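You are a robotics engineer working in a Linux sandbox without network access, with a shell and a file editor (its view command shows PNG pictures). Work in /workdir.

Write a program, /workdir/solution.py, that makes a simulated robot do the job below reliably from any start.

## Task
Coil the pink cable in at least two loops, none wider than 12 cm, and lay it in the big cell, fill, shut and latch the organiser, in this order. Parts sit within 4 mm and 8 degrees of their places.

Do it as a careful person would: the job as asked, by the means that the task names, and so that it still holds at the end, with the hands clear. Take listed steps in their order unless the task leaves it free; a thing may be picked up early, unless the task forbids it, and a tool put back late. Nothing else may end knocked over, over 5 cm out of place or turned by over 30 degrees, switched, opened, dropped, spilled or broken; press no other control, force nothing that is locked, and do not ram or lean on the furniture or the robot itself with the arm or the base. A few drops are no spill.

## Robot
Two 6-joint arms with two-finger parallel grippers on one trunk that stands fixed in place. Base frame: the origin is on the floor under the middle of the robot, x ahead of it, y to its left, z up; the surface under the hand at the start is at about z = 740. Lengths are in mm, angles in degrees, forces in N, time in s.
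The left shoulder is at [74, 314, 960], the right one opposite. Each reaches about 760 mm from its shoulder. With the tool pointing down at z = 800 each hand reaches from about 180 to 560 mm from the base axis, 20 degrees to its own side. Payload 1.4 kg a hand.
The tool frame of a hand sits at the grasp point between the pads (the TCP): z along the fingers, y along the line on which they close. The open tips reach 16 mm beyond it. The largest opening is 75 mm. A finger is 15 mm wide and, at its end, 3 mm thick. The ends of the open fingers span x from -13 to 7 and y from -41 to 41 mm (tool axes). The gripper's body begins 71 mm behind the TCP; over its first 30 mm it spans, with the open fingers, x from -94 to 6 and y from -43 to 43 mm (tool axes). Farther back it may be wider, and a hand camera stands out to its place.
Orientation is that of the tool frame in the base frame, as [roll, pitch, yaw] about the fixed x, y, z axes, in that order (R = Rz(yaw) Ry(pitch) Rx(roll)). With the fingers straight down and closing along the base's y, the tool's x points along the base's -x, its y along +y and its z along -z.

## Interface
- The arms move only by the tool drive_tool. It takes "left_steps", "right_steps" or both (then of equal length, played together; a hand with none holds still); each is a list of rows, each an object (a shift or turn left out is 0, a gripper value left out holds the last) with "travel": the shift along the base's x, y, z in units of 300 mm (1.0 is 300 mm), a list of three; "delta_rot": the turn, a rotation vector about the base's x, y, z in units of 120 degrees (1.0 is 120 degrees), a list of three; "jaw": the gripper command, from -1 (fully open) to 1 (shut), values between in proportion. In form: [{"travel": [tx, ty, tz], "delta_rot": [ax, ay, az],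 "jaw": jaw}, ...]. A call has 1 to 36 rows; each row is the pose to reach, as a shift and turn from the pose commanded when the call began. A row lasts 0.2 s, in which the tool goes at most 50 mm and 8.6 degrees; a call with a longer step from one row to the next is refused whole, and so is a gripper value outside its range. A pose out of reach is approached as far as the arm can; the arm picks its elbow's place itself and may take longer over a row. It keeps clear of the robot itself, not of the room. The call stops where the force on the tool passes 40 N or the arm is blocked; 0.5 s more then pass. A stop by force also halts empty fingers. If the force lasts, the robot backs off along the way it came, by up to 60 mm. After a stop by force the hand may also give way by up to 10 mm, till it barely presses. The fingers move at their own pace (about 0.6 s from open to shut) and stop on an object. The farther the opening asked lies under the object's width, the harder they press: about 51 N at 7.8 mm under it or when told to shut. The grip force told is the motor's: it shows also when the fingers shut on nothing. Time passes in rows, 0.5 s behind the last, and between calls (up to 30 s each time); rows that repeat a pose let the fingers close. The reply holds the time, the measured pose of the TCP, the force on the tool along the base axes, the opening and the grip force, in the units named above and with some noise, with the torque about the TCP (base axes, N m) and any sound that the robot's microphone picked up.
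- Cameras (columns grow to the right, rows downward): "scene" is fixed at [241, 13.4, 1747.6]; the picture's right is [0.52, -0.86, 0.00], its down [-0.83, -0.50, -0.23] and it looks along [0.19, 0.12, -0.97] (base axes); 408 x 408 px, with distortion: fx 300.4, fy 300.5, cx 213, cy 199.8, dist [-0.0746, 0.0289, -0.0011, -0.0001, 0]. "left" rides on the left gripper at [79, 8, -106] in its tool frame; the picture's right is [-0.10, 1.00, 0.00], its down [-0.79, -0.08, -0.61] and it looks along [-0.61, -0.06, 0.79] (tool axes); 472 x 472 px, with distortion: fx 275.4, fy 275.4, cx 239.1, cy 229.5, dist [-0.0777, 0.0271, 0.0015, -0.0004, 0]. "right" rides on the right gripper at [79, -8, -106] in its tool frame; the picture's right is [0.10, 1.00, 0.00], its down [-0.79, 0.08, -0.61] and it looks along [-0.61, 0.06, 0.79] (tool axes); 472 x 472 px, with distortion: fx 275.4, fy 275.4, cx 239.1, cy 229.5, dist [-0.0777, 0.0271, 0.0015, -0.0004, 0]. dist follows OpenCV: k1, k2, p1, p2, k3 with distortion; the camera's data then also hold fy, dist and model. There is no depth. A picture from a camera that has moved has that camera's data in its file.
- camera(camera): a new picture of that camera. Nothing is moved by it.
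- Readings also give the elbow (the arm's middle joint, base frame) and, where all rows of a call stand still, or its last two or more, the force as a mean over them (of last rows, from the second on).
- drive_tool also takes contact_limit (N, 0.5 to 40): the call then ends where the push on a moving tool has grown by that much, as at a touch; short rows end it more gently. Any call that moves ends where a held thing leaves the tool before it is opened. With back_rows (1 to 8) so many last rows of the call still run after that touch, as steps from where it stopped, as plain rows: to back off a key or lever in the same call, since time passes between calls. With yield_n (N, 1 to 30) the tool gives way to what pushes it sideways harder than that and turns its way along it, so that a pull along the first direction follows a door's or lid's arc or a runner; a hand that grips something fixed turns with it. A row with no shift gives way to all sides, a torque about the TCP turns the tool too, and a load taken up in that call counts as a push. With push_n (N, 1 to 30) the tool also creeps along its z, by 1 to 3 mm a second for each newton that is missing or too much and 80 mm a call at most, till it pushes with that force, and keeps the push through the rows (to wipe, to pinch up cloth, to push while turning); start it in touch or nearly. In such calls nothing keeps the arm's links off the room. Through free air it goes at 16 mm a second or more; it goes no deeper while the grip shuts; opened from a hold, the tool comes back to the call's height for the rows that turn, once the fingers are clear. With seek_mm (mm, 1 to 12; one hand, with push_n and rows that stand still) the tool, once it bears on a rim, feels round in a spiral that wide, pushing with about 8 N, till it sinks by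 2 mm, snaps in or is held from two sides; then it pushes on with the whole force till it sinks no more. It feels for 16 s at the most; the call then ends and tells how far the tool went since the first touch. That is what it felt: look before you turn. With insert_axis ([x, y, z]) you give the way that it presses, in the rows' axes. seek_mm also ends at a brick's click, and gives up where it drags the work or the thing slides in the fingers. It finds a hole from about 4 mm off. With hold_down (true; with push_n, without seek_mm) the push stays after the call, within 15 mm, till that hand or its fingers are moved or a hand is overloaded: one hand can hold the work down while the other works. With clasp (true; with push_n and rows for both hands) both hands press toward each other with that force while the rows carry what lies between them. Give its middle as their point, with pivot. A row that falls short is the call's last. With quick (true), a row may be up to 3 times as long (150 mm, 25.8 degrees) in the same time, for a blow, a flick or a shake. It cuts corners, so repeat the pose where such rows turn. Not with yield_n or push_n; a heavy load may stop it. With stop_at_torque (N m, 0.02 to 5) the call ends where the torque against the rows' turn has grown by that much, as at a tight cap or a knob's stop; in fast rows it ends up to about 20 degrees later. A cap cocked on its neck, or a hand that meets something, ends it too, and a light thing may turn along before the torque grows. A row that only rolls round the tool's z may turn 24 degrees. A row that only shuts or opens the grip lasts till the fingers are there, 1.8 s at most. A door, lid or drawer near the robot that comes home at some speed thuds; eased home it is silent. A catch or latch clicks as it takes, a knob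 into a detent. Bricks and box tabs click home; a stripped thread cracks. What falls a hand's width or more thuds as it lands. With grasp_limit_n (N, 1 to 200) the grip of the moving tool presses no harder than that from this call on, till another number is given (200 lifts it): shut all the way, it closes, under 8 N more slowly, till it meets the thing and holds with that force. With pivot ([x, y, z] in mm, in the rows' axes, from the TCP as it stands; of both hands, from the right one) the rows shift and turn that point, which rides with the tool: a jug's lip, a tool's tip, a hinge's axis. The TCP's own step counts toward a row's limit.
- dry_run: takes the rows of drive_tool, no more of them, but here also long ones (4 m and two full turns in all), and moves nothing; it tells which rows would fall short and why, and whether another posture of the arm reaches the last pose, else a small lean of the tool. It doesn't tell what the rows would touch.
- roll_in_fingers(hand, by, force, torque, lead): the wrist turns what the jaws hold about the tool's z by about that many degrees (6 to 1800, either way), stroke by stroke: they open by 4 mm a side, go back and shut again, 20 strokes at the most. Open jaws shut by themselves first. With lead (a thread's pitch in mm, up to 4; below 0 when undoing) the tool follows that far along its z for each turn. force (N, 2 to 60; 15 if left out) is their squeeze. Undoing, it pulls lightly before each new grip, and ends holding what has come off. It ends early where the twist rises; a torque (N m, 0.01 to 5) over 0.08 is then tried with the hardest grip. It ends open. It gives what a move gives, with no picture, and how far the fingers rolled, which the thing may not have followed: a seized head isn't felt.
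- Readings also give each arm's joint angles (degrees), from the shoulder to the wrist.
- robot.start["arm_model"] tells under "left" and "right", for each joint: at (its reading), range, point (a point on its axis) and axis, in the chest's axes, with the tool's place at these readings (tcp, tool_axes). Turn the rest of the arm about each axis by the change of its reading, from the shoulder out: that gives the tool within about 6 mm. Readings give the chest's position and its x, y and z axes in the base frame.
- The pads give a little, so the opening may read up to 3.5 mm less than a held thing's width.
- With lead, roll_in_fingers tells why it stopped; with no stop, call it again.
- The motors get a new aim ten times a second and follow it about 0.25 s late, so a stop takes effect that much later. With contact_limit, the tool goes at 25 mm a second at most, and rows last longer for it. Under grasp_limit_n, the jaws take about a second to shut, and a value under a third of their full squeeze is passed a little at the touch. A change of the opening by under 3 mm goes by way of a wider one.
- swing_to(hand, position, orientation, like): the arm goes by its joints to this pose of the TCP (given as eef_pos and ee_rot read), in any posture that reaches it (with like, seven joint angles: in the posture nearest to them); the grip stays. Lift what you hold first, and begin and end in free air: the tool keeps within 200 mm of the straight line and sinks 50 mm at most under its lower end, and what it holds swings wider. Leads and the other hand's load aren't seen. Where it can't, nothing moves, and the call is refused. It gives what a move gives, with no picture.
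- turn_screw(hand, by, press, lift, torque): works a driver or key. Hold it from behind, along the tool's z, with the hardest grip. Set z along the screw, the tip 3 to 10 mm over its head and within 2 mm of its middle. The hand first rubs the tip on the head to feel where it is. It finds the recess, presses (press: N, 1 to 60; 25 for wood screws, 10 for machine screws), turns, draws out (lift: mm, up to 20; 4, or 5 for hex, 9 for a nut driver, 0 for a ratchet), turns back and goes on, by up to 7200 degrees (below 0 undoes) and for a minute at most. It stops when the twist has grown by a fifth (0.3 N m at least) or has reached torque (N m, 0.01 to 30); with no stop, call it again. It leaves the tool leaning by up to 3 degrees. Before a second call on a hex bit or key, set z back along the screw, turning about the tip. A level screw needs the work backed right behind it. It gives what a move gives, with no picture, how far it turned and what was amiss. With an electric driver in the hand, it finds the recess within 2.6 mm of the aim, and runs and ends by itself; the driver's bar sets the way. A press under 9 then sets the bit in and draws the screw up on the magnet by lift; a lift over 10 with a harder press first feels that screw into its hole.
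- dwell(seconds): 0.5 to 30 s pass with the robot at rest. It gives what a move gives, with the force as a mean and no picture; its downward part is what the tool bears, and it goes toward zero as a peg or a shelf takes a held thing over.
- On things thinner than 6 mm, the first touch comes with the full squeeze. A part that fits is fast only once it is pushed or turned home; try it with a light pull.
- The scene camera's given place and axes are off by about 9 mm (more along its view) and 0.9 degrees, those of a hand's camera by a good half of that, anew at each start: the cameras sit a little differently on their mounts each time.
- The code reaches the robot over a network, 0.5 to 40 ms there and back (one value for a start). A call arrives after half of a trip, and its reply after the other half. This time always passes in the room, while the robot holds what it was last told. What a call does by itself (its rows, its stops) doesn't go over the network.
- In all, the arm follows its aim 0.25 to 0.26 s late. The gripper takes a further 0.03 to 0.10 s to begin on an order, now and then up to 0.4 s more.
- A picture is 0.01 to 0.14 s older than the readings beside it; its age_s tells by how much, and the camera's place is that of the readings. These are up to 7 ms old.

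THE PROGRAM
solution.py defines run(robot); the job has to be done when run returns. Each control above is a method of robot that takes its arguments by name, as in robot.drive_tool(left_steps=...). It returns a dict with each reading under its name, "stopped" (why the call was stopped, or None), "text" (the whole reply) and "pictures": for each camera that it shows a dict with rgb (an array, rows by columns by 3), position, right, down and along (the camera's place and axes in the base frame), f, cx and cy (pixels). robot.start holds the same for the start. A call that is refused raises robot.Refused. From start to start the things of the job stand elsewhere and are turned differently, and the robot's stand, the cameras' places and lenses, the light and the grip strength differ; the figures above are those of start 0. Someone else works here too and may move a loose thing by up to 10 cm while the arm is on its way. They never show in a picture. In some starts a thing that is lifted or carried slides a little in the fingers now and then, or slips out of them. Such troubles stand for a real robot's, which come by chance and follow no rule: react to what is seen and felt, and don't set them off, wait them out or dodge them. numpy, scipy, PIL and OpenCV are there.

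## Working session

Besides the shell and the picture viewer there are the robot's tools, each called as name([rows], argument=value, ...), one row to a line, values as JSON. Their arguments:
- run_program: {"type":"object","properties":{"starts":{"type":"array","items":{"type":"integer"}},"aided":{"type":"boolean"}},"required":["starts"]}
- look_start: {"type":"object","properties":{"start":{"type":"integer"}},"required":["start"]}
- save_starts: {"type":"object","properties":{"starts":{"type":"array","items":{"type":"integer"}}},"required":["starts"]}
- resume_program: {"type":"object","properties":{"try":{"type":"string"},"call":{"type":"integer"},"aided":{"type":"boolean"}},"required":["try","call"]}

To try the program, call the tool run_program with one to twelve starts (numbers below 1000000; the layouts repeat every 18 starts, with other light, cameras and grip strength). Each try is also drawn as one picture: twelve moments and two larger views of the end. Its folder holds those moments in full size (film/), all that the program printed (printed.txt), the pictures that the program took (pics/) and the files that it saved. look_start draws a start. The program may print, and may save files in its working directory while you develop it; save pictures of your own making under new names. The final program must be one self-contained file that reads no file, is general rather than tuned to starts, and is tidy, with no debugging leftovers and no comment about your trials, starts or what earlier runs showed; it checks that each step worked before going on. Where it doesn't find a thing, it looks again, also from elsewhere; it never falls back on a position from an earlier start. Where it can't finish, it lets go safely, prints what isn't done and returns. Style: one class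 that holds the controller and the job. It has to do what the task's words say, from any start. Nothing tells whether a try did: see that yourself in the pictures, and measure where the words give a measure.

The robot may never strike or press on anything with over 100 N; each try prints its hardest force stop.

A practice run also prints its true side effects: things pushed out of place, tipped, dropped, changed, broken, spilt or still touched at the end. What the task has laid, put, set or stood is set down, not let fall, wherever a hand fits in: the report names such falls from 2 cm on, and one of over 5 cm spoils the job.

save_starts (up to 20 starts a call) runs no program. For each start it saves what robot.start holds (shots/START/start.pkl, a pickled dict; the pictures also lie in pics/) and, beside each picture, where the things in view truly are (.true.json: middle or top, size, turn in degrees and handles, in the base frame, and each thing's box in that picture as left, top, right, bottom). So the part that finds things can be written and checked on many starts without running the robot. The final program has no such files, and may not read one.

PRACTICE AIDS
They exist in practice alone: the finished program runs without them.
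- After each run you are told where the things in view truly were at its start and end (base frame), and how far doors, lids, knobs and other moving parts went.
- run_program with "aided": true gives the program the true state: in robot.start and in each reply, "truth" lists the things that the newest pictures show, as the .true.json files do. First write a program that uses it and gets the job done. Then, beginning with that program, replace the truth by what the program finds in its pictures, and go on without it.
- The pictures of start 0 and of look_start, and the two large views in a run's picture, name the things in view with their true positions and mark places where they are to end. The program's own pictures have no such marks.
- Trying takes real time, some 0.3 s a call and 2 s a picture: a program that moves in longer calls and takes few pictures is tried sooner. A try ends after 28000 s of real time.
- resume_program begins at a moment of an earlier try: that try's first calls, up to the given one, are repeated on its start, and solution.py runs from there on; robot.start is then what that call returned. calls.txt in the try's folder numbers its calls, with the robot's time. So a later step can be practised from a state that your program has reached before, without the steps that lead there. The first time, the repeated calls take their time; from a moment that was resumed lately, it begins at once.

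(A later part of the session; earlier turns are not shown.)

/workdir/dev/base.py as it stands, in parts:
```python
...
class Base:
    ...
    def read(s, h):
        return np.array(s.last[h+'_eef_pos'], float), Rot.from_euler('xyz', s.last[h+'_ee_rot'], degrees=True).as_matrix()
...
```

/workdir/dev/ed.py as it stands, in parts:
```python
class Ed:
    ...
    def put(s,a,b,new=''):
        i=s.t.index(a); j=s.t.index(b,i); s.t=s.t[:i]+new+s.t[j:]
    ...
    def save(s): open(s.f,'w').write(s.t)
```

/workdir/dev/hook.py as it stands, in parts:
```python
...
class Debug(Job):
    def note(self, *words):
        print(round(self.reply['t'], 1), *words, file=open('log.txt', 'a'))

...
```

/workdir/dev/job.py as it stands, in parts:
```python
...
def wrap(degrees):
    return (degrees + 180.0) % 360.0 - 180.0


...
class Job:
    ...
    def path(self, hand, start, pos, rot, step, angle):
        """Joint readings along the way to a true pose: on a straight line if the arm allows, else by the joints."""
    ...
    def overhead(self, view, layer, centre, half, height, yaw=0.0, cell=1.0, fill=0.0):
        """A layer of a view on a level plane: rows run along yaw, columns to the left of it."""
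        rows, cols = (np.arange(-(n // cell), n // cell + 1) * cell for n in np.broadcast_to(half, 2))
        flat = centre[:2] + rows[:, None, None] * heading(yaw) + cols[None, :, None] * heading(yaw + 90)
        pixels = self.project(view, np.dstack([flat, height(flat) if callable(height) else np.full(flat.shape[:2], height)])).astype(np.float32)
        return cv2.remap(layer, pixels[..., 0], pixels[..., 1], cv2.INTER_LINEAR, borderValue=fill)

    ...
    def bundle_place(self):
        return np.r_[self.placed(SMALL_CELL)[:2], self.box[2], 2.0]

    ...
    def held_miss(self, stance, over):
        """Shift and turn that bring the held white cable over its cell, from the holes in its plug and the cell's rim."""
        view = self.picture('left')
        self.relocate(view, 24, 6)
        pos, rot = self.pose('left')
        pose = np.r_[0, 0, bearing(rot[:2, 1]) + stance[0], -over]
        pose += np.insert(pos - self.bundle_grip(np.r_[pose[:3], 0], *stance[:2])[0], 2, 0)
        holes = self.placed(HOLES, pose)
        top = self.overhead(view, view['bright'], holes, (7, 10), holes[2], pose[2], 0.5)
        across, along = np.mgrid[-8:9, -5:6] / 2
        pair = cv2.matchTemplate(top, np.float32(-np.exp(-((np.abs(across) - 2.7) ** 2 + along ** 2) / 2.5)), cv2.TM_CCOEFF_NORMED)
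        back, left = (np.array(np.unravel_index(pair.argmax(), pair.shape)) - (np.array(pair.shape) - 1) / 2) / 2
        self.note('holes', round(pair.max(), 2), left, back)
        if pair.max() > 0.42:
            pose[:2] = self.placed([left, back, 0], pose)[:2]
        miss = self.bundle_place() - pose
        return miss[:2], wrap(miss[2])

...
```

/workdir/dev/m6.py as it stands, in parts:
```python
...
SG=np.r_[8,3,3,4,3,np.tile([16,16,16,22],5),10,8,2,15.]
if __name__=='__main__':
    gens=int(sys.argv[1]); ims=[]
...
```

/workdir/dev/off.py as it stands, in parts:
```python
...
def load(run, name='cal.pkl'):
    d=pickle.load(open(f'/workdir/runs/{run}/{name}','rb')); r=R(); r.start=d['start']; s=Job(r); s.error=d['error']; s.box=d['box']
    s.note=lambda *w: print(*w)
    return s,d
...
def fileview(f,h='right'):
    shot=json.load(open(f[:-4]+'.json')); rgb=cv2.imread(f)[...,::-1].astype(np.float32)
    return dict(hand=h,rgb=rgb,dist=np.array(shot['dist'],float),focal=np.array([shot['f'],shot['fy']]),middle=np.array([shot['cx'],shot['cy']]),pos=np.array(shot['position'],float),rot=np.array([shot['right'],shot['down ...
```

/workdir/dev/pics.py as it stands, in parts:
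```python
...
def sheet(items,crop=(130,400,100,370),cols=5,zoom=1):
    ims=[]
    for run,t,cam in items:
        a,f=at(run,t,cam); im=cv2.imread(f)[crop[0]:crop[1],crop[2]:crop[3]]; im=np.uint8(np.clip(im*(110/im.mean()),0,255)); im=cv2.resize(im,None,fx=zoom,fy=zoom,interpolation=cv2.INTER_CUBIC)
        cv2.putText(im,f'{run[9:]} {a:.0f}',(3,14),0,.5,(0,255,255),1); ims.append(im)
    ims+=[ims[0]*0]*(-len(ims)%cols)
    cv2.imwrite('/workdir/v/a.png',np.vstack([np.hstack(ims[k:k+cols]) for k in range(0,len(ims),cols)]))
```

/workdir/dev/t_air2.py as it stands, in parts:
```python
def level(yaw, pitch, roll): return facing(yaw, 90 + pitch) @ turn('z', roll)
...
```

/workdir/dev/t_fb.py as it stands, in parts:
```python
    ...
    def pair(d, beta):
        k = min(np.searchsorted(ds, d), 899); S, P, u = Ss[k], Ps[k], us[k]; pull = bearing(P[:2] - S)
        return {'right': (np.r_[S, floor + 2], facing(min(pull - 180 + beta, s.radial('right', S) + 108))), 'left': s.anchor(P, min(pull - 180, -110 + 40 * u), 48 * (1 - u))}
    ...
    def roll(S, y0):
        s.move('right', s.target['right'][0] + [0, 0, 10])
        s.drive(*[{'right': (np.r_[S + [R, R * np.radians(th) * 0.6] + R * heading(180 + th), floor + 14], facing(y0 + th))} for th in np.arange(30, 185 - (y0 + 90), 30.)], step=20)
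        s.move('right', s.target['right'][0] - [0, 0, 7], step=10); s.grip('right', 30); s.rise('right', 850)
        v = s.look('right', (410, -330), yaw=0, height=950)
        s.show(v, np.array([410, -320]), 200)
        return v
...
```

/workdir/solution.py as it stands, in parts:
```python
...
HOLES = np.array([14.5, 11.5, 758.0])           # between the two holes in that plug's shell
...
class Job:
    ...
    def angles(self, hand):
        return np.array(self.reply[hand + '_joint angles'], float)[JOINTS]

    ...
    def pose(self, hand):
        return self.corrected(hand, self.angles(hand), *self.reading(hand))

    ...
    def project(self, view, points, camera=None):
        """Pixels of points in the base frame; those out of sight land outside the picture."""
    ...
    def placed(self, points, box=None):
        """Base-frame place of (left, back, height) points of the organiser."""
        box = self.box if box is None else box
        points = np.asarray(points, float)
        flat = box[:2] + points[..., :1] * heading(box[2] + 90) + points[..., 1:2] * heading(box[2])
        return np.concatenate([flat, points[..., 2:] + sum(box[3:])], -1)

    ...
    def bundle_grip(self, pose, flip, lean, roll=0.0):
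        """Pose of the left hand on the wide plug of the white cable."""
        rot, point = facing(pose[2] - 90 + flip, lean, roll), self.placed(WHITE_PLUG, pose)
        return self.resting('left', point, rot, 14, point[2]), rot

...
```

View /workdir/v/b.png

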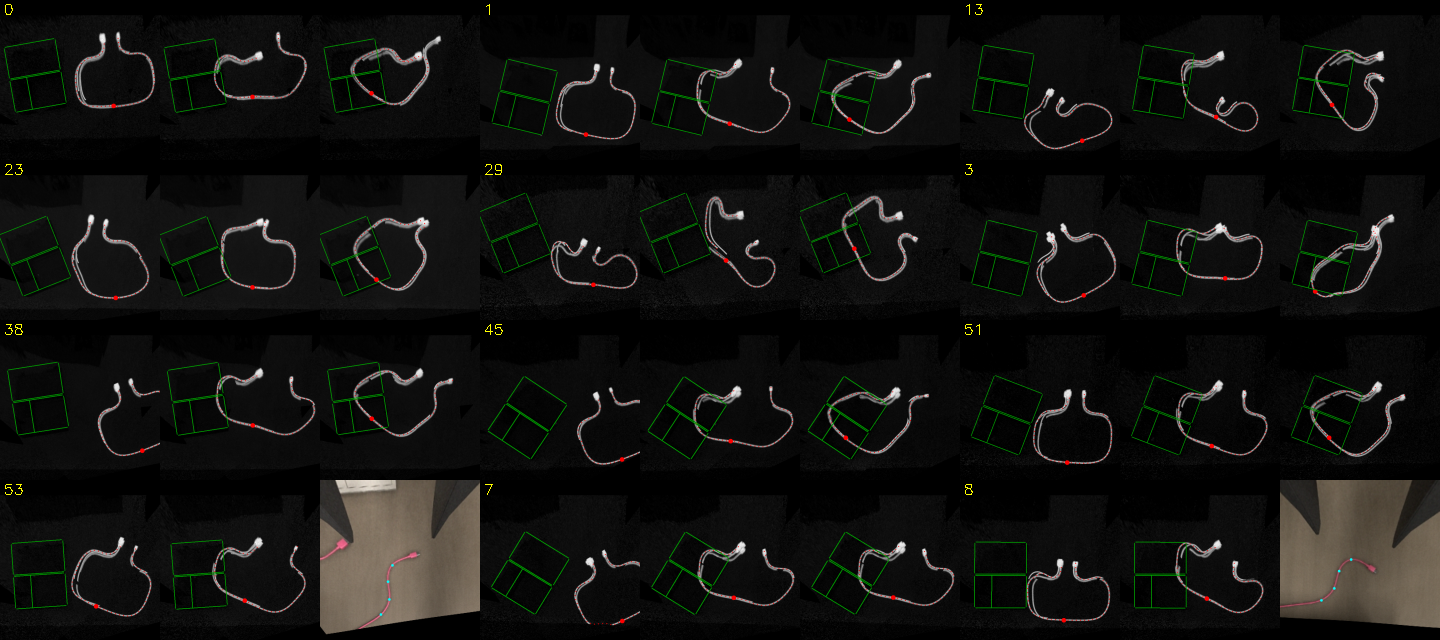

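```bash
cd /workdir; sed -n '/COILED/,$p' runs/069_start45/log.txt | cut -c1-170 | head -50; echo; for s in 29 51 53 1 7; do sed -n '/COILED/,$p' runs/069_start$s/log.txt | grep -E "white|holes|down|packed" | grep -v "spy down" | cut -c1-150; echo; done; cat dev/pics.py
```

```text
457.4 COILED {}
461.1 bundle 0.76 [342.9 330.3 123.5   0. ]
463.8 close 0.7380213617874587 [-2.4  0.8 -1.   0. ]
469.2 white [0 8 0] 13.9 [ 2.   0.8 -2.6]
477.5 relocate 25 136 [5.3 0.7 0.3] 1.0
477.5 holes 0.59 6.5 -2.5
481.5 down 0 [ 2.4 -7.7] -0.0 [ 1.  -1.2 16.8]
482.8 relocate 25 99 [ 0.7  0.6 -0.1] 2.3
482.8 holes 0.61 6.0 -3.0
486.6 down 3 [ 5.  -1.3] 0.4 [ 5.  -2.6 16.4]
488.0 relocate 23 99 [0.6 1.  0.3] 2.2
488.0 holes 0.59 7.0 -3.0
491.8 down -3 [ 2.9 -1.6] 0.1 [ 1.1 -0.4 16.2]
497.8 relocate 32 258 [-4.4 -1.  -0.2] -1.7
497.8 packed 0.78 0.69 [-31.5  96.8] -17.0 0.0 [ 31.  100.6]
497.8 spy packed [ 316.  120.  753. -122.] 88.5 188.4 [-29.8  96.2   0.   19. ] [32.8 99.9  0.   0. ]
502.4 relocate 27 170 [ 1.3 -0.1 -0.4] -0.5
502.4 close True [ 1.9 -0.3 -0.4 -2. ]
508.9 white [0 8 0] 0.0 [ 3.7 -0.2  1.5]
518.9 relocate 12 36 [ 34.3 -51.9   0. ] -0.1
520.7 no box 9.195248
523.3 relocate 13 101 [ 33.8   8.9 -28. ] -1.1
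523.3 packed 0.46 0.04 [-19.7 111.4] 83.8 0.0 [ 29.6 107.8]
523.3 spy packed [361. 136. 859. -64.] 88.4 200.0 87.2 [-33.3  95.2 119.   16. ] [ 33.8 100.4 111.    0. ]
527.3 relocate 12 45 [-12.2 -27.9  -3.7] 1.6
527.3 close False [ 0.  0.  0. -2.]
536.7 relocate 10 61 [116.   26.1  22.5] -1.1
536.7 packed 0.45 -0.05 [-20.5  86.9] -100.5 0.0 [ 24.1 101.6]
536.7 spy packed [475. 142. 821. -31.] 88.4 200.0 63.3 [-32.6  95.5  83.   15. ] [35.8 98.1 73.   0. ]
542.6 bundle 0.4 [637.5 468.7 103.    0. ]
542.6 bundle 0 None
551.0 bundle 0 None
551.0 bundle 0 None
553.5 bundle 0 None
553.5 bundle 0 None
559.6 bundle 0.42 [608.1 204.1  74.    0. ]
561.7 bundle 0.47 [538.  354.3 318.    0. ]
566.2 bundle 0.44 [637.2 631.3 320.5   0. ]
569.1 bundle 0.13 [660.8 541.9 255.6   0. ]
576.0 bundle 0 None
576.0 bundle 0 None
586.7 bundle 0.45 [641.7 635.7 319.    0. ]
589.0 bundle 0.15 [666.8 535.6 305.    0. ]
597.1 bundle 0 None
597.1 bundle 0 None
601.8 bundle 0.36 [594.4 397.  123.5   0. ]
603.8 bundle 0.27 [606.7 420.8  34.5   0. ]
611.1 bundle 0.47 [523.6 603.3 159.5   0. ]
612.9 bundle 0.51 [528.7 596.4 165.    0. ]
615.4 close 0.5362522418579185 [-3.4  0.   2.1  0. ]

572.3 white [180   8   0] 13.9 [ 2.9 -1.2 -2. ]
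601.5 white [0 8 0] 0.0 [ -0.1   0.  -12.1]
617.7 white [0 8 0] 13.9 [ 1.4 -0.7 -1.7]
624.3 holes 0.69 -3.5 -2.5
628.2 down 0 [-2.5  4.5] -0.4 [0.6 0.3 1.6]
628.2 holes 0.69 -3.5 -2.5
629.4 holes 0.7 -3.5 -2.5
634.8 packed 0.72 0.61 [-32.3 102.1] 1.2 0.0 [31.2 99.9]
634.8 spy packed [396. -12. 753. -68.] 88.7 188.4 [-29.7 101.5   0.    0. ] [32.9 98.8  0.   0. ]

463.6 white [0 8 0] 0.0 [ -1.5  -0.6 -15.4]
485.5 white [0 8 0] 14.0 [ 5.1  1.4 -2.6]
489.7 holes 0.46 2.5 -1.0
493.6 down 0 [ 3.4 -2.2] -0.4 [ 1.  -1.   1.3]
493.6 holes 0.47 3.0 -1.0
494.9 holes 0.45 3.0 -1.5
501.1 packed 0.76 0.64 [-34.   97.1] 1.4 0.0 [ 31.2 100.5]
501.1 spy packed [ 310.   46.  753. -111.] 88.5 188.4 [-31.6  96.2   0.    0. ] [33.4 99.8  0.   0. ]
513.7 white [0 8 0] 13.8 [ 1.3 -0.9 -1.5]
516.3 holes 0.49 4.5 -1.0
520.2 down 0 [-6.5 -4.1] 1.9 [ 0.3  0.2 15.9]
521.5 holes 0.53 4.5 -1.0
525.6 down 3 [ 2.1 -8.6] -0.6 [ 2.1 -2.4 16.2]
526.9 holes 0.52 4.5 -1.5
530.8 down -3 [ 3.6 -3.1] 0.2 [ 3.5 -2.7 16. ]
536.0 packed 0.76 0.65 [-33.  99.] 9.3 0.0 [ 31.4 100.3]
536.0 spy packed [ 306.   47.  753. -109.] 88.5 188.4 [-30.7  97.9   0.   -8. ] [34.5 99.2  0.   0. ]
548.3 white [0 8 0] 13.8 [ 1.6 -0.5 -1.3]
551.1 holes 0.46 3.0 -0.5
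555.0 down 0 [-7.5 -4.1] 1.5 [-0.5 -0.8  1.6]
555.0 holes 0.47 3.5 -2.0
556.1 holes 0.46 3.5 -1.5
562.2 packed 0.77 0.65 [-33.8  97.3] 0.9 0.0 [ 31.4 100.3]
562.2 spy packed [ 304.   45.  753. -108.] 88.5 188.4 [-32.1  96.6   0.    1. ] [33.1 99.9  0.   0. ]
574.2 white [0 8 0] 13.8 [ 1.8 -0.6 -1.2]
576.8 holes 0.41 -7.0 -3.0
580.7 down 0 [-6.5 -0.5] 1.4 [ 0.3 -0.7 16.4]
582.0 holes 0.5 -1.0 0.0
586.1 down 3 [ 1.4 -5. ] -0.2 [ 2.  -2.3 16.3]
587.4 holes 0.52 -1.0 0.0
591.1 down -3 [ 1.9 -2.4] -0.2 [-0.6  0.3  0. ]
591.1 holes 0.41 -1.0 -0.5
592.3 holes 0.43 -1.0 0.0
598.3 packed 0.77 0.66 [-34.  100.9] 0.9 0.0 [ 32.  100.3]
598.3 spy packed [ 299.   46.  753. -106.] 88.5 188.4 [-31.9 101.2   0.    0. ] [34.1 99.4  0.  -1. ]

345.2 white [0 8 0] 14.0 [ 1.5 -0.1 -2.8]
352.7 holes 0.71 0.5 -2.5
356.5 down 0 [0.4 2.1] -0.3 [-0.2 -0.5 -0.4]
356.5 holes 0.69 1.0 -2.5
357.5 holes 0.65 0.5 -3.0
362.9 packed 0.77 0.63 [-33.6 100.4] 0.5 0.0 [ 30.8 100.2]
362.9 spy packed [309.  44. 753. -82.] 88.4 188.4 88.4 [-31.  100.4   0.    1. ] [ 33.6 100.4   0.    0. ]

406.3 white [180 -10   0] 14.1 [ 1.  -0.9  0.6]
411.6 holes 0.86 -1.5 1.0
415.6 down 0 [-2.6  1. ] 0.0 [-0.5 -0.1 -0.2]
415.6 holes 0.87 -1.0 1.0
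416.6 holes 0.87 -1.5 1.0
424.1 packed 0.75 0.63 [-34.  101.1] -0.3 0.0 [ 31.4 100.9]
424.1 spy packed [ 318.   12.  753. -101.] 188.4 [-32.4 100.5   0.    2. ] [31.9 99.7  0.   0. ]

645.7 white [180   8   0] 14.2 [ 2.7 -1.8 -2.4]
650.2 holes 0.89 -2.5 -0.5
654.2 down 0 [-0.7  6.2] -0.2 [0.3 1.3 0.1]
654.2 holes 0.91 -3.0 -0.5
655.4 holes 0.9 -3.0 -0.5
662.1 packed 0.75 0.59 [-33.8 102. ] 2.6 0.0 [ 31.8 100.7]
662.1 spy packed [ 310.   28.  753. -116.] 88.5 188.4 88.5 [-31.1 101.7   0.   -1. ] [ 34.2 100.1   0.    0. ]

import glob,json,cv2,numpy as np,sys
def at(run,t,cam='left'):
    T=[float(l.split()[1]) for l in open(f'/workdir/runs/{run}/calls.txt') if l.split()[-1]=='camera']
    fs=[f for f in sorted(glob.glob(f'/workdir/runs/{run}/pics/*.png')) if not f.split('/')[-1].startswith('000')]
    return min([(abs(a-t),a,f) for a,f in zip(T,fs) if cam in f.split('/')[-1]])[1:]
def sheet(items,crop=(130,400,100,370),cols=5,zoom=1):
    ims=[]
    for run,t,cam in items:
        a,f=at(run,t,cam); im=cv2.imread(f)[crop[0]:crop[1],crop[2]:crop[3]]; im=np.uint8(np.clip(im*(110/im.mean()),0,255)); im=cv2.resize(im,None,fx=zoom,fy=zoom,interpolation=cv2.INTER_CUBIC)
        cv2.putText(im,f'{run[9:]} {a:.0f}',(3,14),0,.5,(0,255,255),1); ims.append(im)
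    ims+=[ims[0]*0]*(-len(ims)%cols)
    cv2.imwrite('/workdir/v/a.png',np.vstack([np.hstack(ims[k:k+cols]) for k in range(0,len(ims),cols)]))
```

```bash
cd /workdir; python - <<'E'
import sys; sys.path.insert(0,'dev')
from pics import sheet
r=lambda s:f'069_start{s}'
sheet([(r(45),463.8,'left'),(r(45),477.5,'left'),(r(45),482.8,'left'),(r(45),497.8,'left'),(r(51),457,'left'),(r(51),489.7,'left'),(r(51),494.9,'left'),(r(51),516.3,'left'),(r(51),582,'left'),(r(53),352.7,'left'),(r(1),411.6,'left'),(r(7),650.2,'left')],crop=(140,380,110,350),cols=4,zoom=1.5)
E
```

```text
(no output)
```

View /workdir/v/a.png

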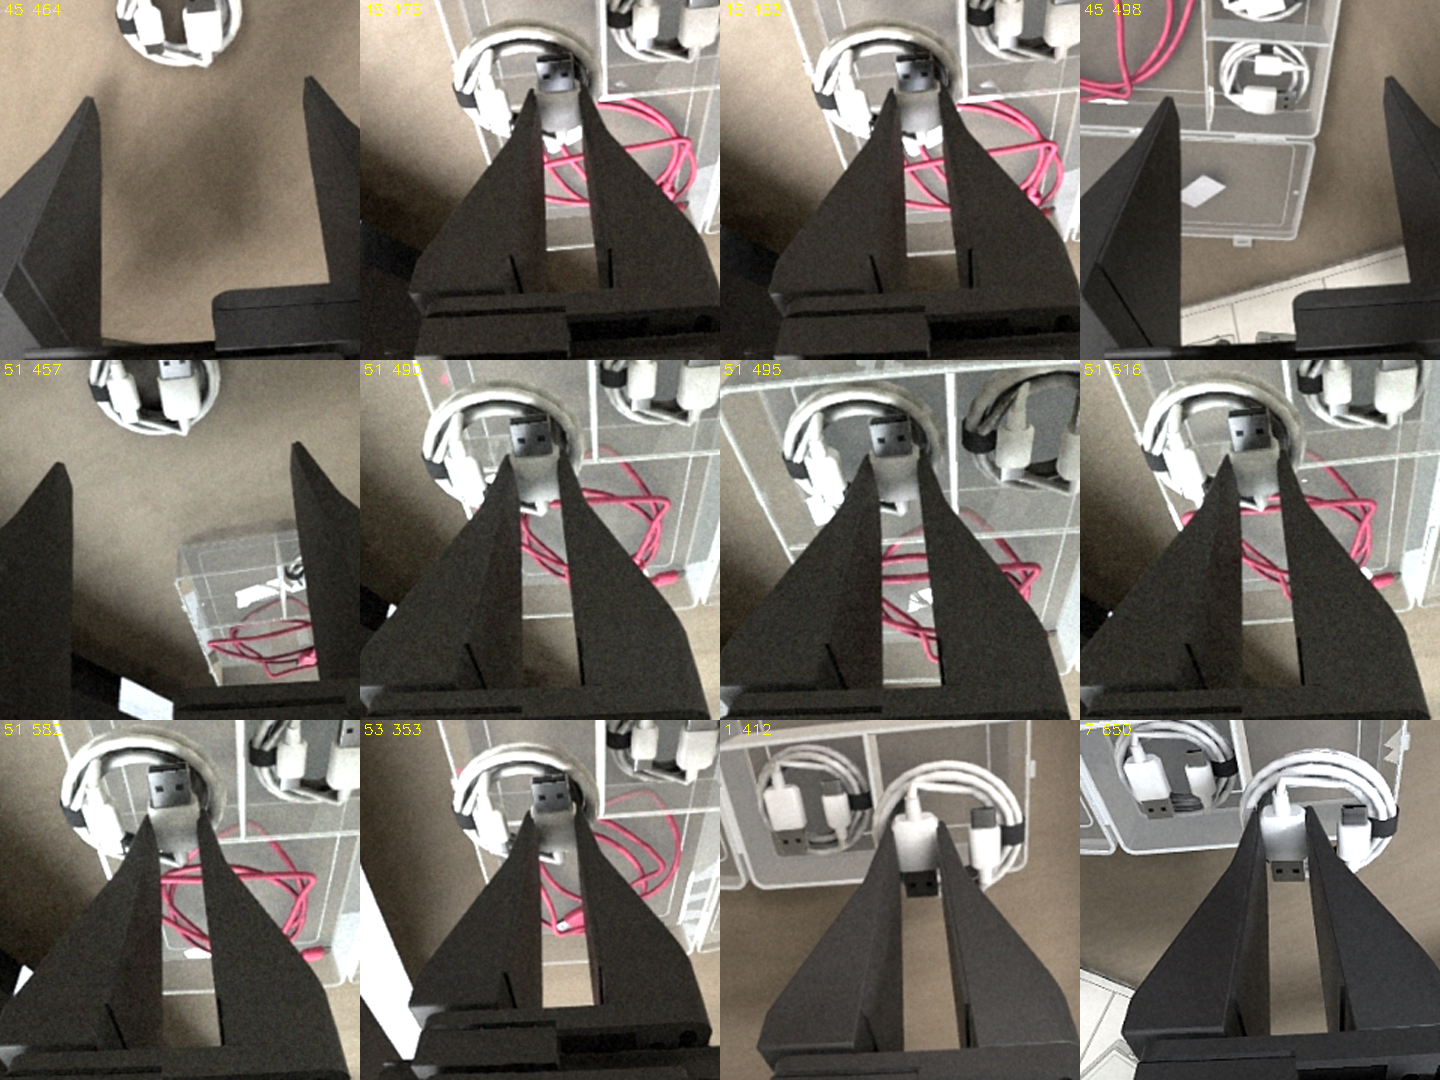

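```bash
cd /workdir; cat dev/off.py; grep -l holes runs/*/log.txt | wc -l; grep -l holes runs/*/log.txt | tr '\n' ' ' | sed 's/runs\///g; s/\/log.txt//g'; ls runs/069_start45 runs/069_start45/pics | head -20; cat v6/log1.txt
```

```text
import pickle, sys, numpy as np, cv2, json, glob
sys.path.insert(0,'/workdir/dev')
from job import *
np.set_printoptions(precision=1, suppress=True, linewidth=200, legacy='1.25')
class R: pass
def load(run, name='cal.pkl'):
    d=pickle.load(open(f'/workdir/runs/{run}/{name}','rb')); r=R(); r.start=d['start']; s=Job(r); s.error=d['error']; s.box=d['box']
    s.note=lambda *w: print(*w)
    return s,d
def overlay(s,v,k=2):
    im=cv2.resize(np.uint8(np.clip(v['rgb'][...,::-1]*1.3,0,255)),None,fx=k,fy=k,interpolation=cv2.INTER_CUBIC)
    for a,b in LINES:
        for p in s.project(v,s.placed(np.linspace(a,b,14))): cv2.circle(im,tuple(np.int32((p+.5)*k*16-8)),20,(0,0,255),-1,cv2.LINE_AA,4)
    return im
def sheet(ims,cols,path):
    ims=list(ims)
    while len(ims)%cols: ims.append(np.zeros_like(ims[0]))
    cv2.imwrite(path,np.vstack([np.hstack(ims[r:r+cols]) for r in range(0,len(ims),cols)]))
def startview(st,h):
    shot=st['pictures'][h]; rgb=np.asarray(shot['rgb'],np.float32)
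    return dict(hand=h,rgb=rgb,dist=np.array(shot['dist'],float),focal=np.array([shot['f'],shot['fy']]),middle=np.array([shot['cx'],shot['cy']]),pos=np.array(shot['position'],float),rot=np.array([shot['right'],shot['down'],shot['along']],float).T,angles=np.array(st[h+'_joint angles'])[JOINTS],bright=np.log(cv2.GaussianBlur(0.6 * rgb[..., 2] + 0.4 * rgb[..., 1], (0, 0), 0.7) + 25))
def shot(k):
    st=pickle.load(open(f'/workdir/shots/{k}/start.pkl','rb')); r=R(); r.start=st; T={}
    for f in glob.glob(f'/workdir/shots/{k}/pics/*.true.json'):
        for t in json.load(open(f))['things']: T[t['name']]=t
    return Job(r),st,T
def fileview(f,h='right'):
    shot=json.load(open(f[:-4]+'.json')); rgb=cv2.imread(f)[...,::-1].astype(np.float32)
    return dict(hand=h,rgb=rgb,dist=np.array(shot['dist'],float),focal=np.array([shot['f'],shot['fy']]),middle=np.array([shot['cx'],shot['cy']]),pos=np.array(shot['position'],float),rot=np.array([shot['right'],shot['down'],shot['along']],float).T,pink=3 * (rgb @ np.float32([1, -1.5, 0.5])) / (rgb.sum(2) + 30),bright=np.log(cv2.GaussianBlur(0.6 * rgb[..., 2] + 0.4 * rgb[..., 1], (0, 0), 0.7) + 25))
18
060_start0 060_start1 060_start6 060_start9 067_start12 067_start19 067_start4 068_start14 068_start16 068_start18 068_start53 068_start6 069_start1 069_start29 069_start45 069_start51 069_start53 069_start7 runs/069_start45:
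cal.pkl
calls.txt
cell.png
cellA.png
cellB.png
cellL.png
coiled.pkl
film
film.png
log.txt
pics
printed.txt
solution.py
state.pkl
tiles.png

runs/069_start45/pics:
000_left.json
000_left.png
Bg median 10.8 10.5 8.9 7.4
Bg cost 5.92 in 33/40 low 32 | r [61. 66. 81.] w [107. 115. 128.] turn [1.35 1.38 1.43] pen 0.0 lim 0.0
    [-8, 51, 24, 37, 19] [[-42, -56, 204, 279], [90, -47, 156, 359], [58, -11, 69, 450], [-39, 1, 89, 499], [-34, 10, 46, 494], [-24, -5, 13, 477]]
```

```bash
cd /workdir; cat > dev/holes.py <<'E'
import sys,re; sys.path.insert(0,'dev')
from off import *; from pics import at
def maps():
    out=[]
    for f in sorted(glob.glob('runs/*/log.txt')):
        run=f.split('/')[1]; L=open(f).read().split('\n'); st=None
        if not any(' holes ' in l for l in L): continue
        try: s,d=load(run)
        except Exception: s,d=load(re.search(r"RESUME *= *'(\w+)'",open(f'runs/{run}/solution.py').read())[1])
        for l in L:
            if ' white [' in l: v=[float(x) for x in re.findall(r'-?\d+\.?\d*',l)]; st=v[1:3]; over=v[-1]; n=0
            if ' holes ' in l and st and n<1:
                n+=1; w=l.split(); t,fn=at(run,float(w[0])); view=fileview(fn,'left'); v0=fileview(f'runs/{run}/pics/000_left.png','left')
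                view.update(pos=v0['pos'],rot=v0['rot'],angles=s.angles('left')); pos,rot=s.pose('left'); s.level['left']=0
                pn,rn=s.bundle_grip(np.zeros(4),*st); H=s.placed(HOLES,np.array([0,0,0,-over]))
                g=np.mgrid[-28:29,-40:41]/2; G=np.dstack([H[0]+g[0],H[1]+g[1],H[2]+0*g[0]]); px=s.project(view,pos+(G-pn)@rn@rot.T).astype(np.float32)
                out.append((run,w[0],st,w[2:],cv2.remap(view['bright'],px[...,0],px[...,1],cv2.INTER_LINEAR)))
    return out
if __name__=='__main__':
    M=maps(); pickle.dump(M,open('v/holes.pkl','wb')); ims=[]
    across,along=np.mgrid[-8:9,-5:6]/2; T=-np.exp(-((np.abs(across)-2.7)**2+along**2)/2.5); T-=T.mean(0)
    for run,t,st,old,top in M:
        sub=top[14:-14,20:-20]; pair=cv2.matchTemplate(sub,np.float32(T),cv2.TM_CCOEFF_NORMED); b,l=(np.array(np.unravel_index(pair.argmax(),pair.shape))-(np.array(pair.shape)-1)/2)/2
        im=cv2.cvtColor(cv2.resize(np.uint8(np.clip((top-top.min())/np.ptp(top),0,1)*255),None,fx=3,fy=3,interpolation=cv2.INTER_CUBIC),cv2.COLOR_GRAY2BGR)
        cv2.circle(im,(int(121+6*float(old[1])),int(85+6*float(old[2]))),3,(0,0,255),-1); cv2.circle(im,(int(121+6*l),int(85+6*b)),2,(0,255,0),-1)
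        cv2.putText(im,f'{run[:3]}_{run[9:]} {old[0]} {pair.max():.2f}',(3,14),0,.5,(0,255,255),1); ims.append(im)
    sheet(ims,6,'v/a.png')
E
python dev/holes.py
```

```text
(no output)
```

View /workdir/v/a.png

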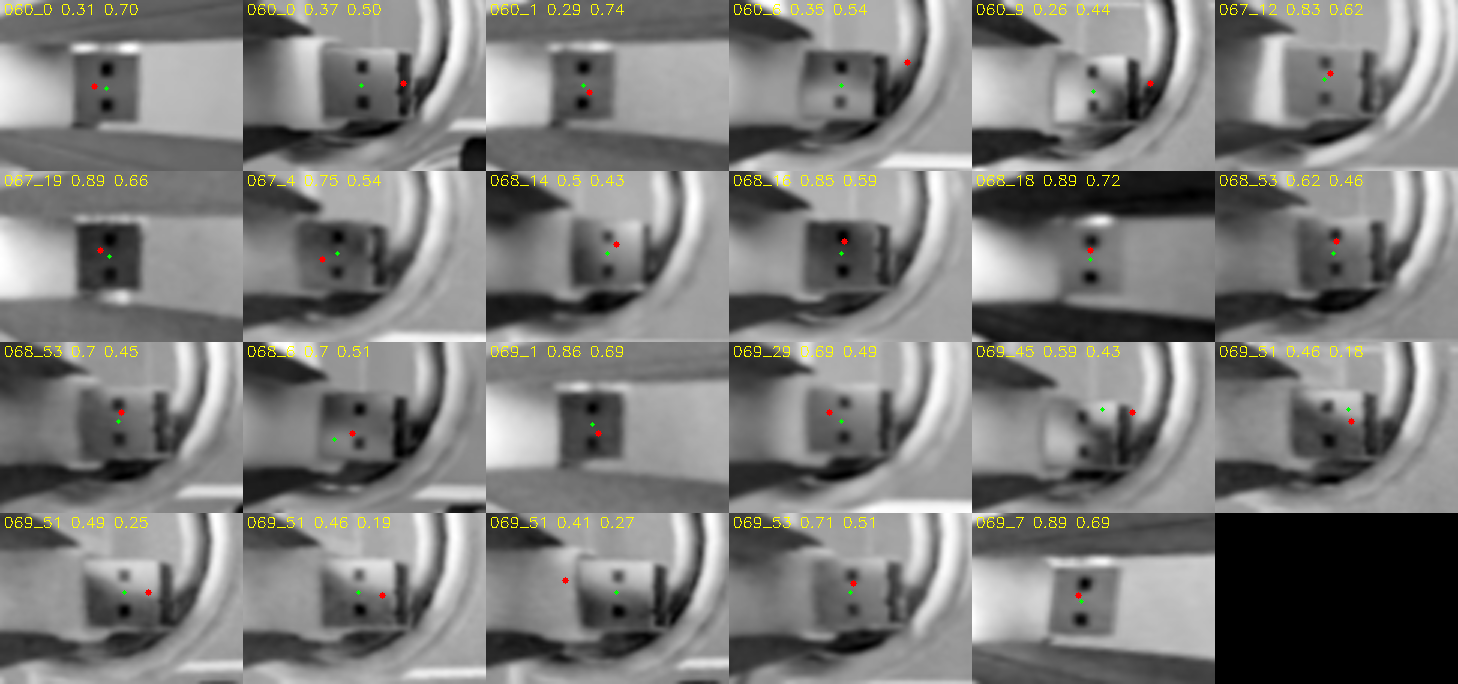

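```bash
cd /workdir; cat > dev/holes2.py <<'E'
import sys; sys.path.insert(0,'dev')
from off import *
M=pickle.load(open('v/holes.pkl','rb'))
across,along=np.mgrid[-8:9,-5:6]/2; T=-np.exp(-((np.abs(across)-2.7)**2+along**2)/2.5)
for run,t,st,old,top in M:
    sub=top[14:-14,20:-20]; pair=cv2.matchTemplate(sub,np.float32(T),cv2.TM_CCOEFF_NORMED); b,l=(np.array(np.unravel_index(pair.argmax(),pair.shape))-(np.array(pair.shape)-1)/2)/2
    sub=ndi.gaussian_filter(top,1.0)
    dark=np.min([(np.roll(sub,s,(0,1))+np.roll(sub,-np.array(s),(0,1)))/2 for s in ((0,4),(4,0),(3,3),(3,-3))],0)-sub
    both=np.minimum(np.roll(dark,6,0),np.roll(dark,-6,0))[22:-22,26:-26]; B,L=(np.array(np.unravel_index(both.argmax(),both.shape))-(np.array(both.shape)-1)/2)/2
    k=np.unravel_index(both.argmax(),both.shape); o=both.copy(); o[max(k[0]-3,0):k[0]+4,max(k[1]-3,0):k[1]+4]=0
    print(run,st,old,'| %.2f'%pair.max(),l,b,'| %.2f %.2f'%(both.max(),o.max()),L,B)
E
python dev/holes2.py; cat runs/069_start53/pics/000_left.json | head -c 900; echo; tail -3 runs/069_start53/calls.txt
```

```text
060_start0 [180.0, 0.0] ['0.31', '-4.5', '0.25'] | 0.90 -2.5 0.5 | 0.38 0.05 -2.5 0.5
060_start0 [0.0, 8.0] ['0.37', '6.5', '-0.25'] | 0.72 -0.5 0.0 | 0.34 0.09 0.0 0.0
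060_start1 [180.0, 0.0] ['0.29', '-3.0', '1.25'] | 0.89 -4.0 0.0 | 0.37 0.06 -4.0 0.0
060_start6 [0.0, 8.0] ['0.35', '9.5', '-3.75'] | 0.64 -1.5 0.0 | 0.29 0.08 -1.5 -0.5
060_start9 [0.0, 8.0] ['0.26', '9.5', '-0.25'] | 0.65 0.0 1.0 | 0.31 0.15 0.0 0.5
067_start12 [0.0, 8.0] ['0.83', '-1.0', '-2.0'] | 0.82 -2.0 -1.0 | 0.32 0.14 -2.0 -1.0
067_start19 [180.0, -10.0] ['0.89', '-3.5', '-1.0'] | 0.88 -2.0 0.0 | 0.25 0.09 -2.0 0.0
067_start4 [0.0, 8.0] ['0.75', '-7.0', '0.5'] | 0.75 -4.5 -0.5 | 0.30 0.12 -4.5 -0.5
068_start14 [0.0, 0.0] ['0.5', '1.5', '-2.0'] | 0.50 0.0 -0.5 | 0.23 0.05 0.0 -0.5
068_start16 [0.0, 8.0] ['0.85', '-1.0', '-2.5'] | 0.83 -1.0 -0.5 | 0.27 0.10 -1.0 -0.5
068_start18 [180.0, 8.0] ['0.89', '-0.5', '-1.0'] | 0.90 -0.5 0.5 | 0.25 0.00 -0.5 0.5
068_start53 [0.0, 8.0] ['0.62', '0.0', '-2.5'] | 0.63 -0.5 -0.5 | 0.30 0.08 0.0 -1.0
068_start53 [0.0, 8.0] ['0.7', '0.0', '-2.5'] | 0.68 -0.5 -0.5 | 0.29 0.14 -0.5 -1.0
068_start6 [0.0, 8.0] ['0.7', '-2.0', '1.0'] | 0.69 -0.5 0.0 | 0.31 0.12 -1.0 -0.5
069_start1 [180.0, -10.0] ['0.86', '-1.5', '1.0'] | 0.87 -2.5 -0.5 | 0.28 0.10 -2.5 -0.5
069_start29 [0.0, 8.0] ['0.69', '-3.5', '-2.5'] | 0.67 -1.0 -1.0 | 0.27 0.11 -1.0 -1.5
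069_start45 [0.0, 8.0] ['0.59', '6.5', '-2.5'] | 0.51 -2.0 1.5 | 0.28 0.16 -2.0 1.0
069_start51 [0.0, 8.0] ['0.46', '2.5', '-1.0'] | 0.50 -6.0 0.5 | 0.28 0.15 -1.5 -0.5
069_start51 [0.0, 8.0] ['0.49', '4.5', '-1.0'] | 0.49 7.5 -2.0 | 0.38 0.15 0.5 -1.0
069_start51 [0.0, 8.0] ['0.46', '3.0', '-0.5'] | 0.47 6.0 -2.0 | 0.37 0.15 -1.0 -1.0
069_start51 [0.0, 8.0] ['0.41', '-7.0', '-3.0'] | 0.39 2.0 -1.0 | 0.33 0.05 2.0 -1.0
069_start53 [0.0, 8.0] ['0.71', '0.5', '-2.5'] | 0.69 0.5 -1.0 | 0.30 0.11 0.5 -1.0
069_start7 [180.0, 8.0] ['0.89', '-2.5', '-0.5'] | 0.87 -2.0 0.5 | 0.31 0.04 -2.0 0.5
{"position": [177.7, 481.4, 1063.4], "right": [0.0939, 0.9955, 0.0074], "down": [0.7887, -0.079, 0.6097], "along": [0.6076, -0.0514, -0.7926], "f": 275.4, "cx": 239.1, "cy": 229.5, "fy": 275.4, "dist": [-0.0777, 0.0271, 0.0015, -0.0004, 0], "model": "radial", "age_s": 0.104}
333 446.3 s drive_tool
334 446.3 s camera
335 449.1 s drive_tool
```

```bash
cd /workdir; cp dev/job.py dev/job_069.py; grep -A3 -B3 "white \[0 8 0\] 0.0" runs/069_start29/log.txt runs/069_start51/log.txt | cut -c1-130; cat dev/ed.py; python - <<'E'
import sys; sys.path.insert(0,'dev')
from ed import Ed
e=Ed()
e.put("        top = self.overhead(view, view['bright'], holes, (7, 10), holes[2], pose[2], 0.5)","        miss = self.bundle_place() - pose\n        return miss[:2], wrap(miss[2])",
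'''        top = ndi.gaussian_filter(self.overhead(view, view['bright'], holes, (9, 11), holes[2], pose[2], 0.5), 1.0)
        dark = np.min([np.roll(top, (a, b), (0, 1)) + np.roll(top, (-a, -b), (0, 1))
                       for a, b in ((0, 4), (4, 0), (3, 3), (3, -3))], 0) / 2 - top
        pair = np.minimum(dark[4:-16], dark[16:-4])[:, 4:-4]
        back, left = (np.array(np.unravel_index(pair.argmax(), pair.shape)) - (np.array(pair.shape) - 1) / 2) / 2
        self.note('holes', round(pair.max(), 2), left, back)
        if pair.max() > 0.18:
            pose[:2] = self.placed([left, back, 0], pose)[:2]
''')
e.save()
E
sed -n '/def held_miss/,/def set_bundle/p' dev/job.py; cat v6/log1.txt
```

```text
runs/069_start29/log.txt-572.3 white [180   8   0] 13.9 [ 2.9 -1.2 -2. ]
runs/069_start29/log.txt-590.2 bundle 0.79 [327.7 166.4 149.    0. ]
runs/069_start29/log.txt-594.6 close 0.7795015919411036 [-2.1 -0.2 -2.   0. ]
runs/069_start29/log.txt:601.5 white [0 8 0] 0.0 [ -0.1   0.  -12.1]
runs/069_start29/log.txt-608.3 bundle 0.79 [408.5 217.7 151.5   0. ]
runs/069_start29/log.txt-612.5 close 0.7728789945173452 [-1.5  0.  -2.   0. ]
runs/069_start29/log.txt-617.7 white [0 8 0] 13.9 [ 1.4 -0.7 -1.7]
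--
runs/069_start51/log.txt-447.8 COILED {}
runs/069_start51/log.txt-451.6 bundle 0.78 [338.7 275.6 335.    0. ]
runs/069_start51/log.txt-456.6 close 0.5719581758742791 [ 1.1 -1.3  2.4  0. ]
runs/069_start51/log.txt:463.6 white [0 8 0] 0.0 [ -1.5  -0.6 -15.4]
runs/069_start51/log.txt-475.1 bundle 0.77 [260.9 333.1 343.5   0. ]
runs/069_start51/log.txt-480.0 close 0.5774037184126233 [ 1.5 -2.8  4.   0. ]
runs/069_start51/log.txt-485.5 white [0 8 0] 14.0 [ 5.1  1.4 -2.6]
class Ed:
    def __init__(s,f='/workdir/dev/job.py'): s.f=f; s.t=open(f).read()
    def put(s,a,b,new=''):
        i=s.t.index(a); j=s.t.index(b,i); s.t=s.t[:i]+new+s.t[j:]
    def rep(s,a,b):
        assert a in s.t, a
        s.t=s.t.replace(a,b)
    def save(s): open(s.f,'w').write(s.t)
    def held_miss(self, stance, over):
        """Shift and turn that bring the held white cable over its cell, from the holes in its plug and the cell's rim."""
        view = self.picture('left')
        self.relocate(view, 24, 6)
        pos, rot = self.pose('left')
        pose = np.r_[0, 0, bearing(rot[:2, 1]) + stance[0], -over]
        pose += np.insert(pos - self.bundle_grip(np.r_[pose[:3], 0], *stance[:2])[0], 2, 0)
        holes = self.placed(HOLES, pose)
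        top = ndi.gaussian_filter(self.overhead(view, view['bright'], holes, (9, 11), holes[2], pose[2], 0.5), 1.0)
        dark = np.min([np.roll(top, (a, b), (0, 1)) + np.roll(top, (-a, -b), (0, 1))
                       for a, b in ((0, 4), (4, 0), (3, 3), (3, -3))], 0) / 2 - top
        pair = np.minimum(dark[4:-16], dark[16:-4])[:, 4:-4]
        back, left = (np.array(np.unravel_index(pair.argmax(), pair.shape)) - (np.array(pair.shape) - 1) / 2) / 2
        self.note('holes', round(pair.max(), 2), left, back)
        if pair.max() > 0.18:
            pose[:2] = self.placed([left, back, 0], pose)[:2]
        miss = self.bundle_place() - pose
        return miss[:2], wrap(miss[2])

    def set_bundle(self, goal, stance, over):
Bg median 10.8 10.5 8.9 7.4
Bg cost 5.92 in 33/40 low 32 | r [61. 66. 81.] w [107. 115. 128.] turn [1.35 1.38 1.43] pen 0.0 lim 0.0
    [-8, 51, 24, 37, 19] [[-42, -56, 204, 279], [90, -47, 156, 359], [58, -11, 69, 450], [-39, 1, 89, 499], [-34, 10, 46, 494], [-24, -5, 13, 477]]
Bp median 8.1 12.5 8.0 5.7
Bp cost 6.25 in 34/40 low 34 | r [66. 71. 78.] w [114. 120. 128.] turn [1.26 1.29 1.33] pen 0.0 lim 0.2
    [6, 55, 27, 43, 23] [[9, -45, 220, 286], [78, -10, 170, 425], [69, -10, 70, 460], [-49, -25, 89, 445], [-27, -1, 42, 473], [-18, -25, 12, 519]]
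```

```bash
cd /workdir; grep -E "strand|holds|left grip|relocate" runs/069_start7/log.txt | head -24 | cut -c1-140; python - <<'E'
import sys; sys.path.insert(0,'dev')
from pics import sheet
import re
L=open('runs/069_start7/log.txt').read().split('\n')
ts=[float(l.split()[0]) for l in L if ' strand left' in l][:3]; hs=[float(l.split()[0]) for l in L if ' holds left' in l][:3]
it=[]
for t,h in zip(ts,hs): it+=[('069_start7',t-2,'left'),('069_start7',t,'left'),('069_start7',h,'left')]
sheet(it[:6],crop=(40,400,60,420),cols=3,zoom=1.2)
E
```

```text
68.0 relocate 34 289 [-5.8 -1.8 -0.6] -0.0
78.3 relocate 35 255 [-0.5 -0.4 -0.1] -0.8
108.4 relocate 34 254 [-0.6  0.5  0.1] -0.6
110.4 left grip (0, array([ -20. , -157.9]), array([ 80., 260.,  12.]))
115.3 strand left [ 286.5 -163.8] 80 0.59 [ 275.9 -161.2  775.5]
121.8 holds left 0.0 0 0.0 39.7
135.5 relocate 35 253 [ 0.1 -0.  -0.1] -1.1
169.4 relocate 34 254 [-0.6  0.3  0.1] -0.4
171.2 left grip (0, array([ -32.2, -155.6]), array([ 78., 258.,  12.]))
176.1 strand left [ 273.9 -161.3] 78 0.6 [ 266.2 -159.   770.5]
182.8 holds left 0.0 0 0.0 38.6
196.2 relocate 34 257 [ 0.7 -0.7 -0.1] -0.9
229.9 relocate 34 254 [-0.1  0.5  0.1] -0.6
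232.0 left grip (0, array([ -40.9, -158.9]), array([ 77., 257.,  12.]))
236.9 strand left [ 266.  -164.7] 77 0.63 [ 264.1 -164.1  760.5]
243.7 holds left 2.0 0 0.0 43.1
257.7 relocate 34 251 [-0.1 -0.4 -0.1] -0.9
291.7 relocate 35 263 [ 0.7 -0.2 -0. ] -0.5
293.6 left grip (0, array([ -46.3, -159.7]), array([ 77., 257.,  12.]))
298.5 strand left [ 261.1 -166.1] 77 0.64 [ 261.1 -166.1  755.5]
305.1 holds left 10.0 68 1.8 55.5
322.1 relocate 35 261 [-0.4  0.3  0. ] -1.1
324.0 left grip (0, array([-0.4, 11.2]), array([ 45.,  45., -12.]))
331.1 strand right [306.6   5.1] 45 0.65 [305.9   5.8 773. ]
```

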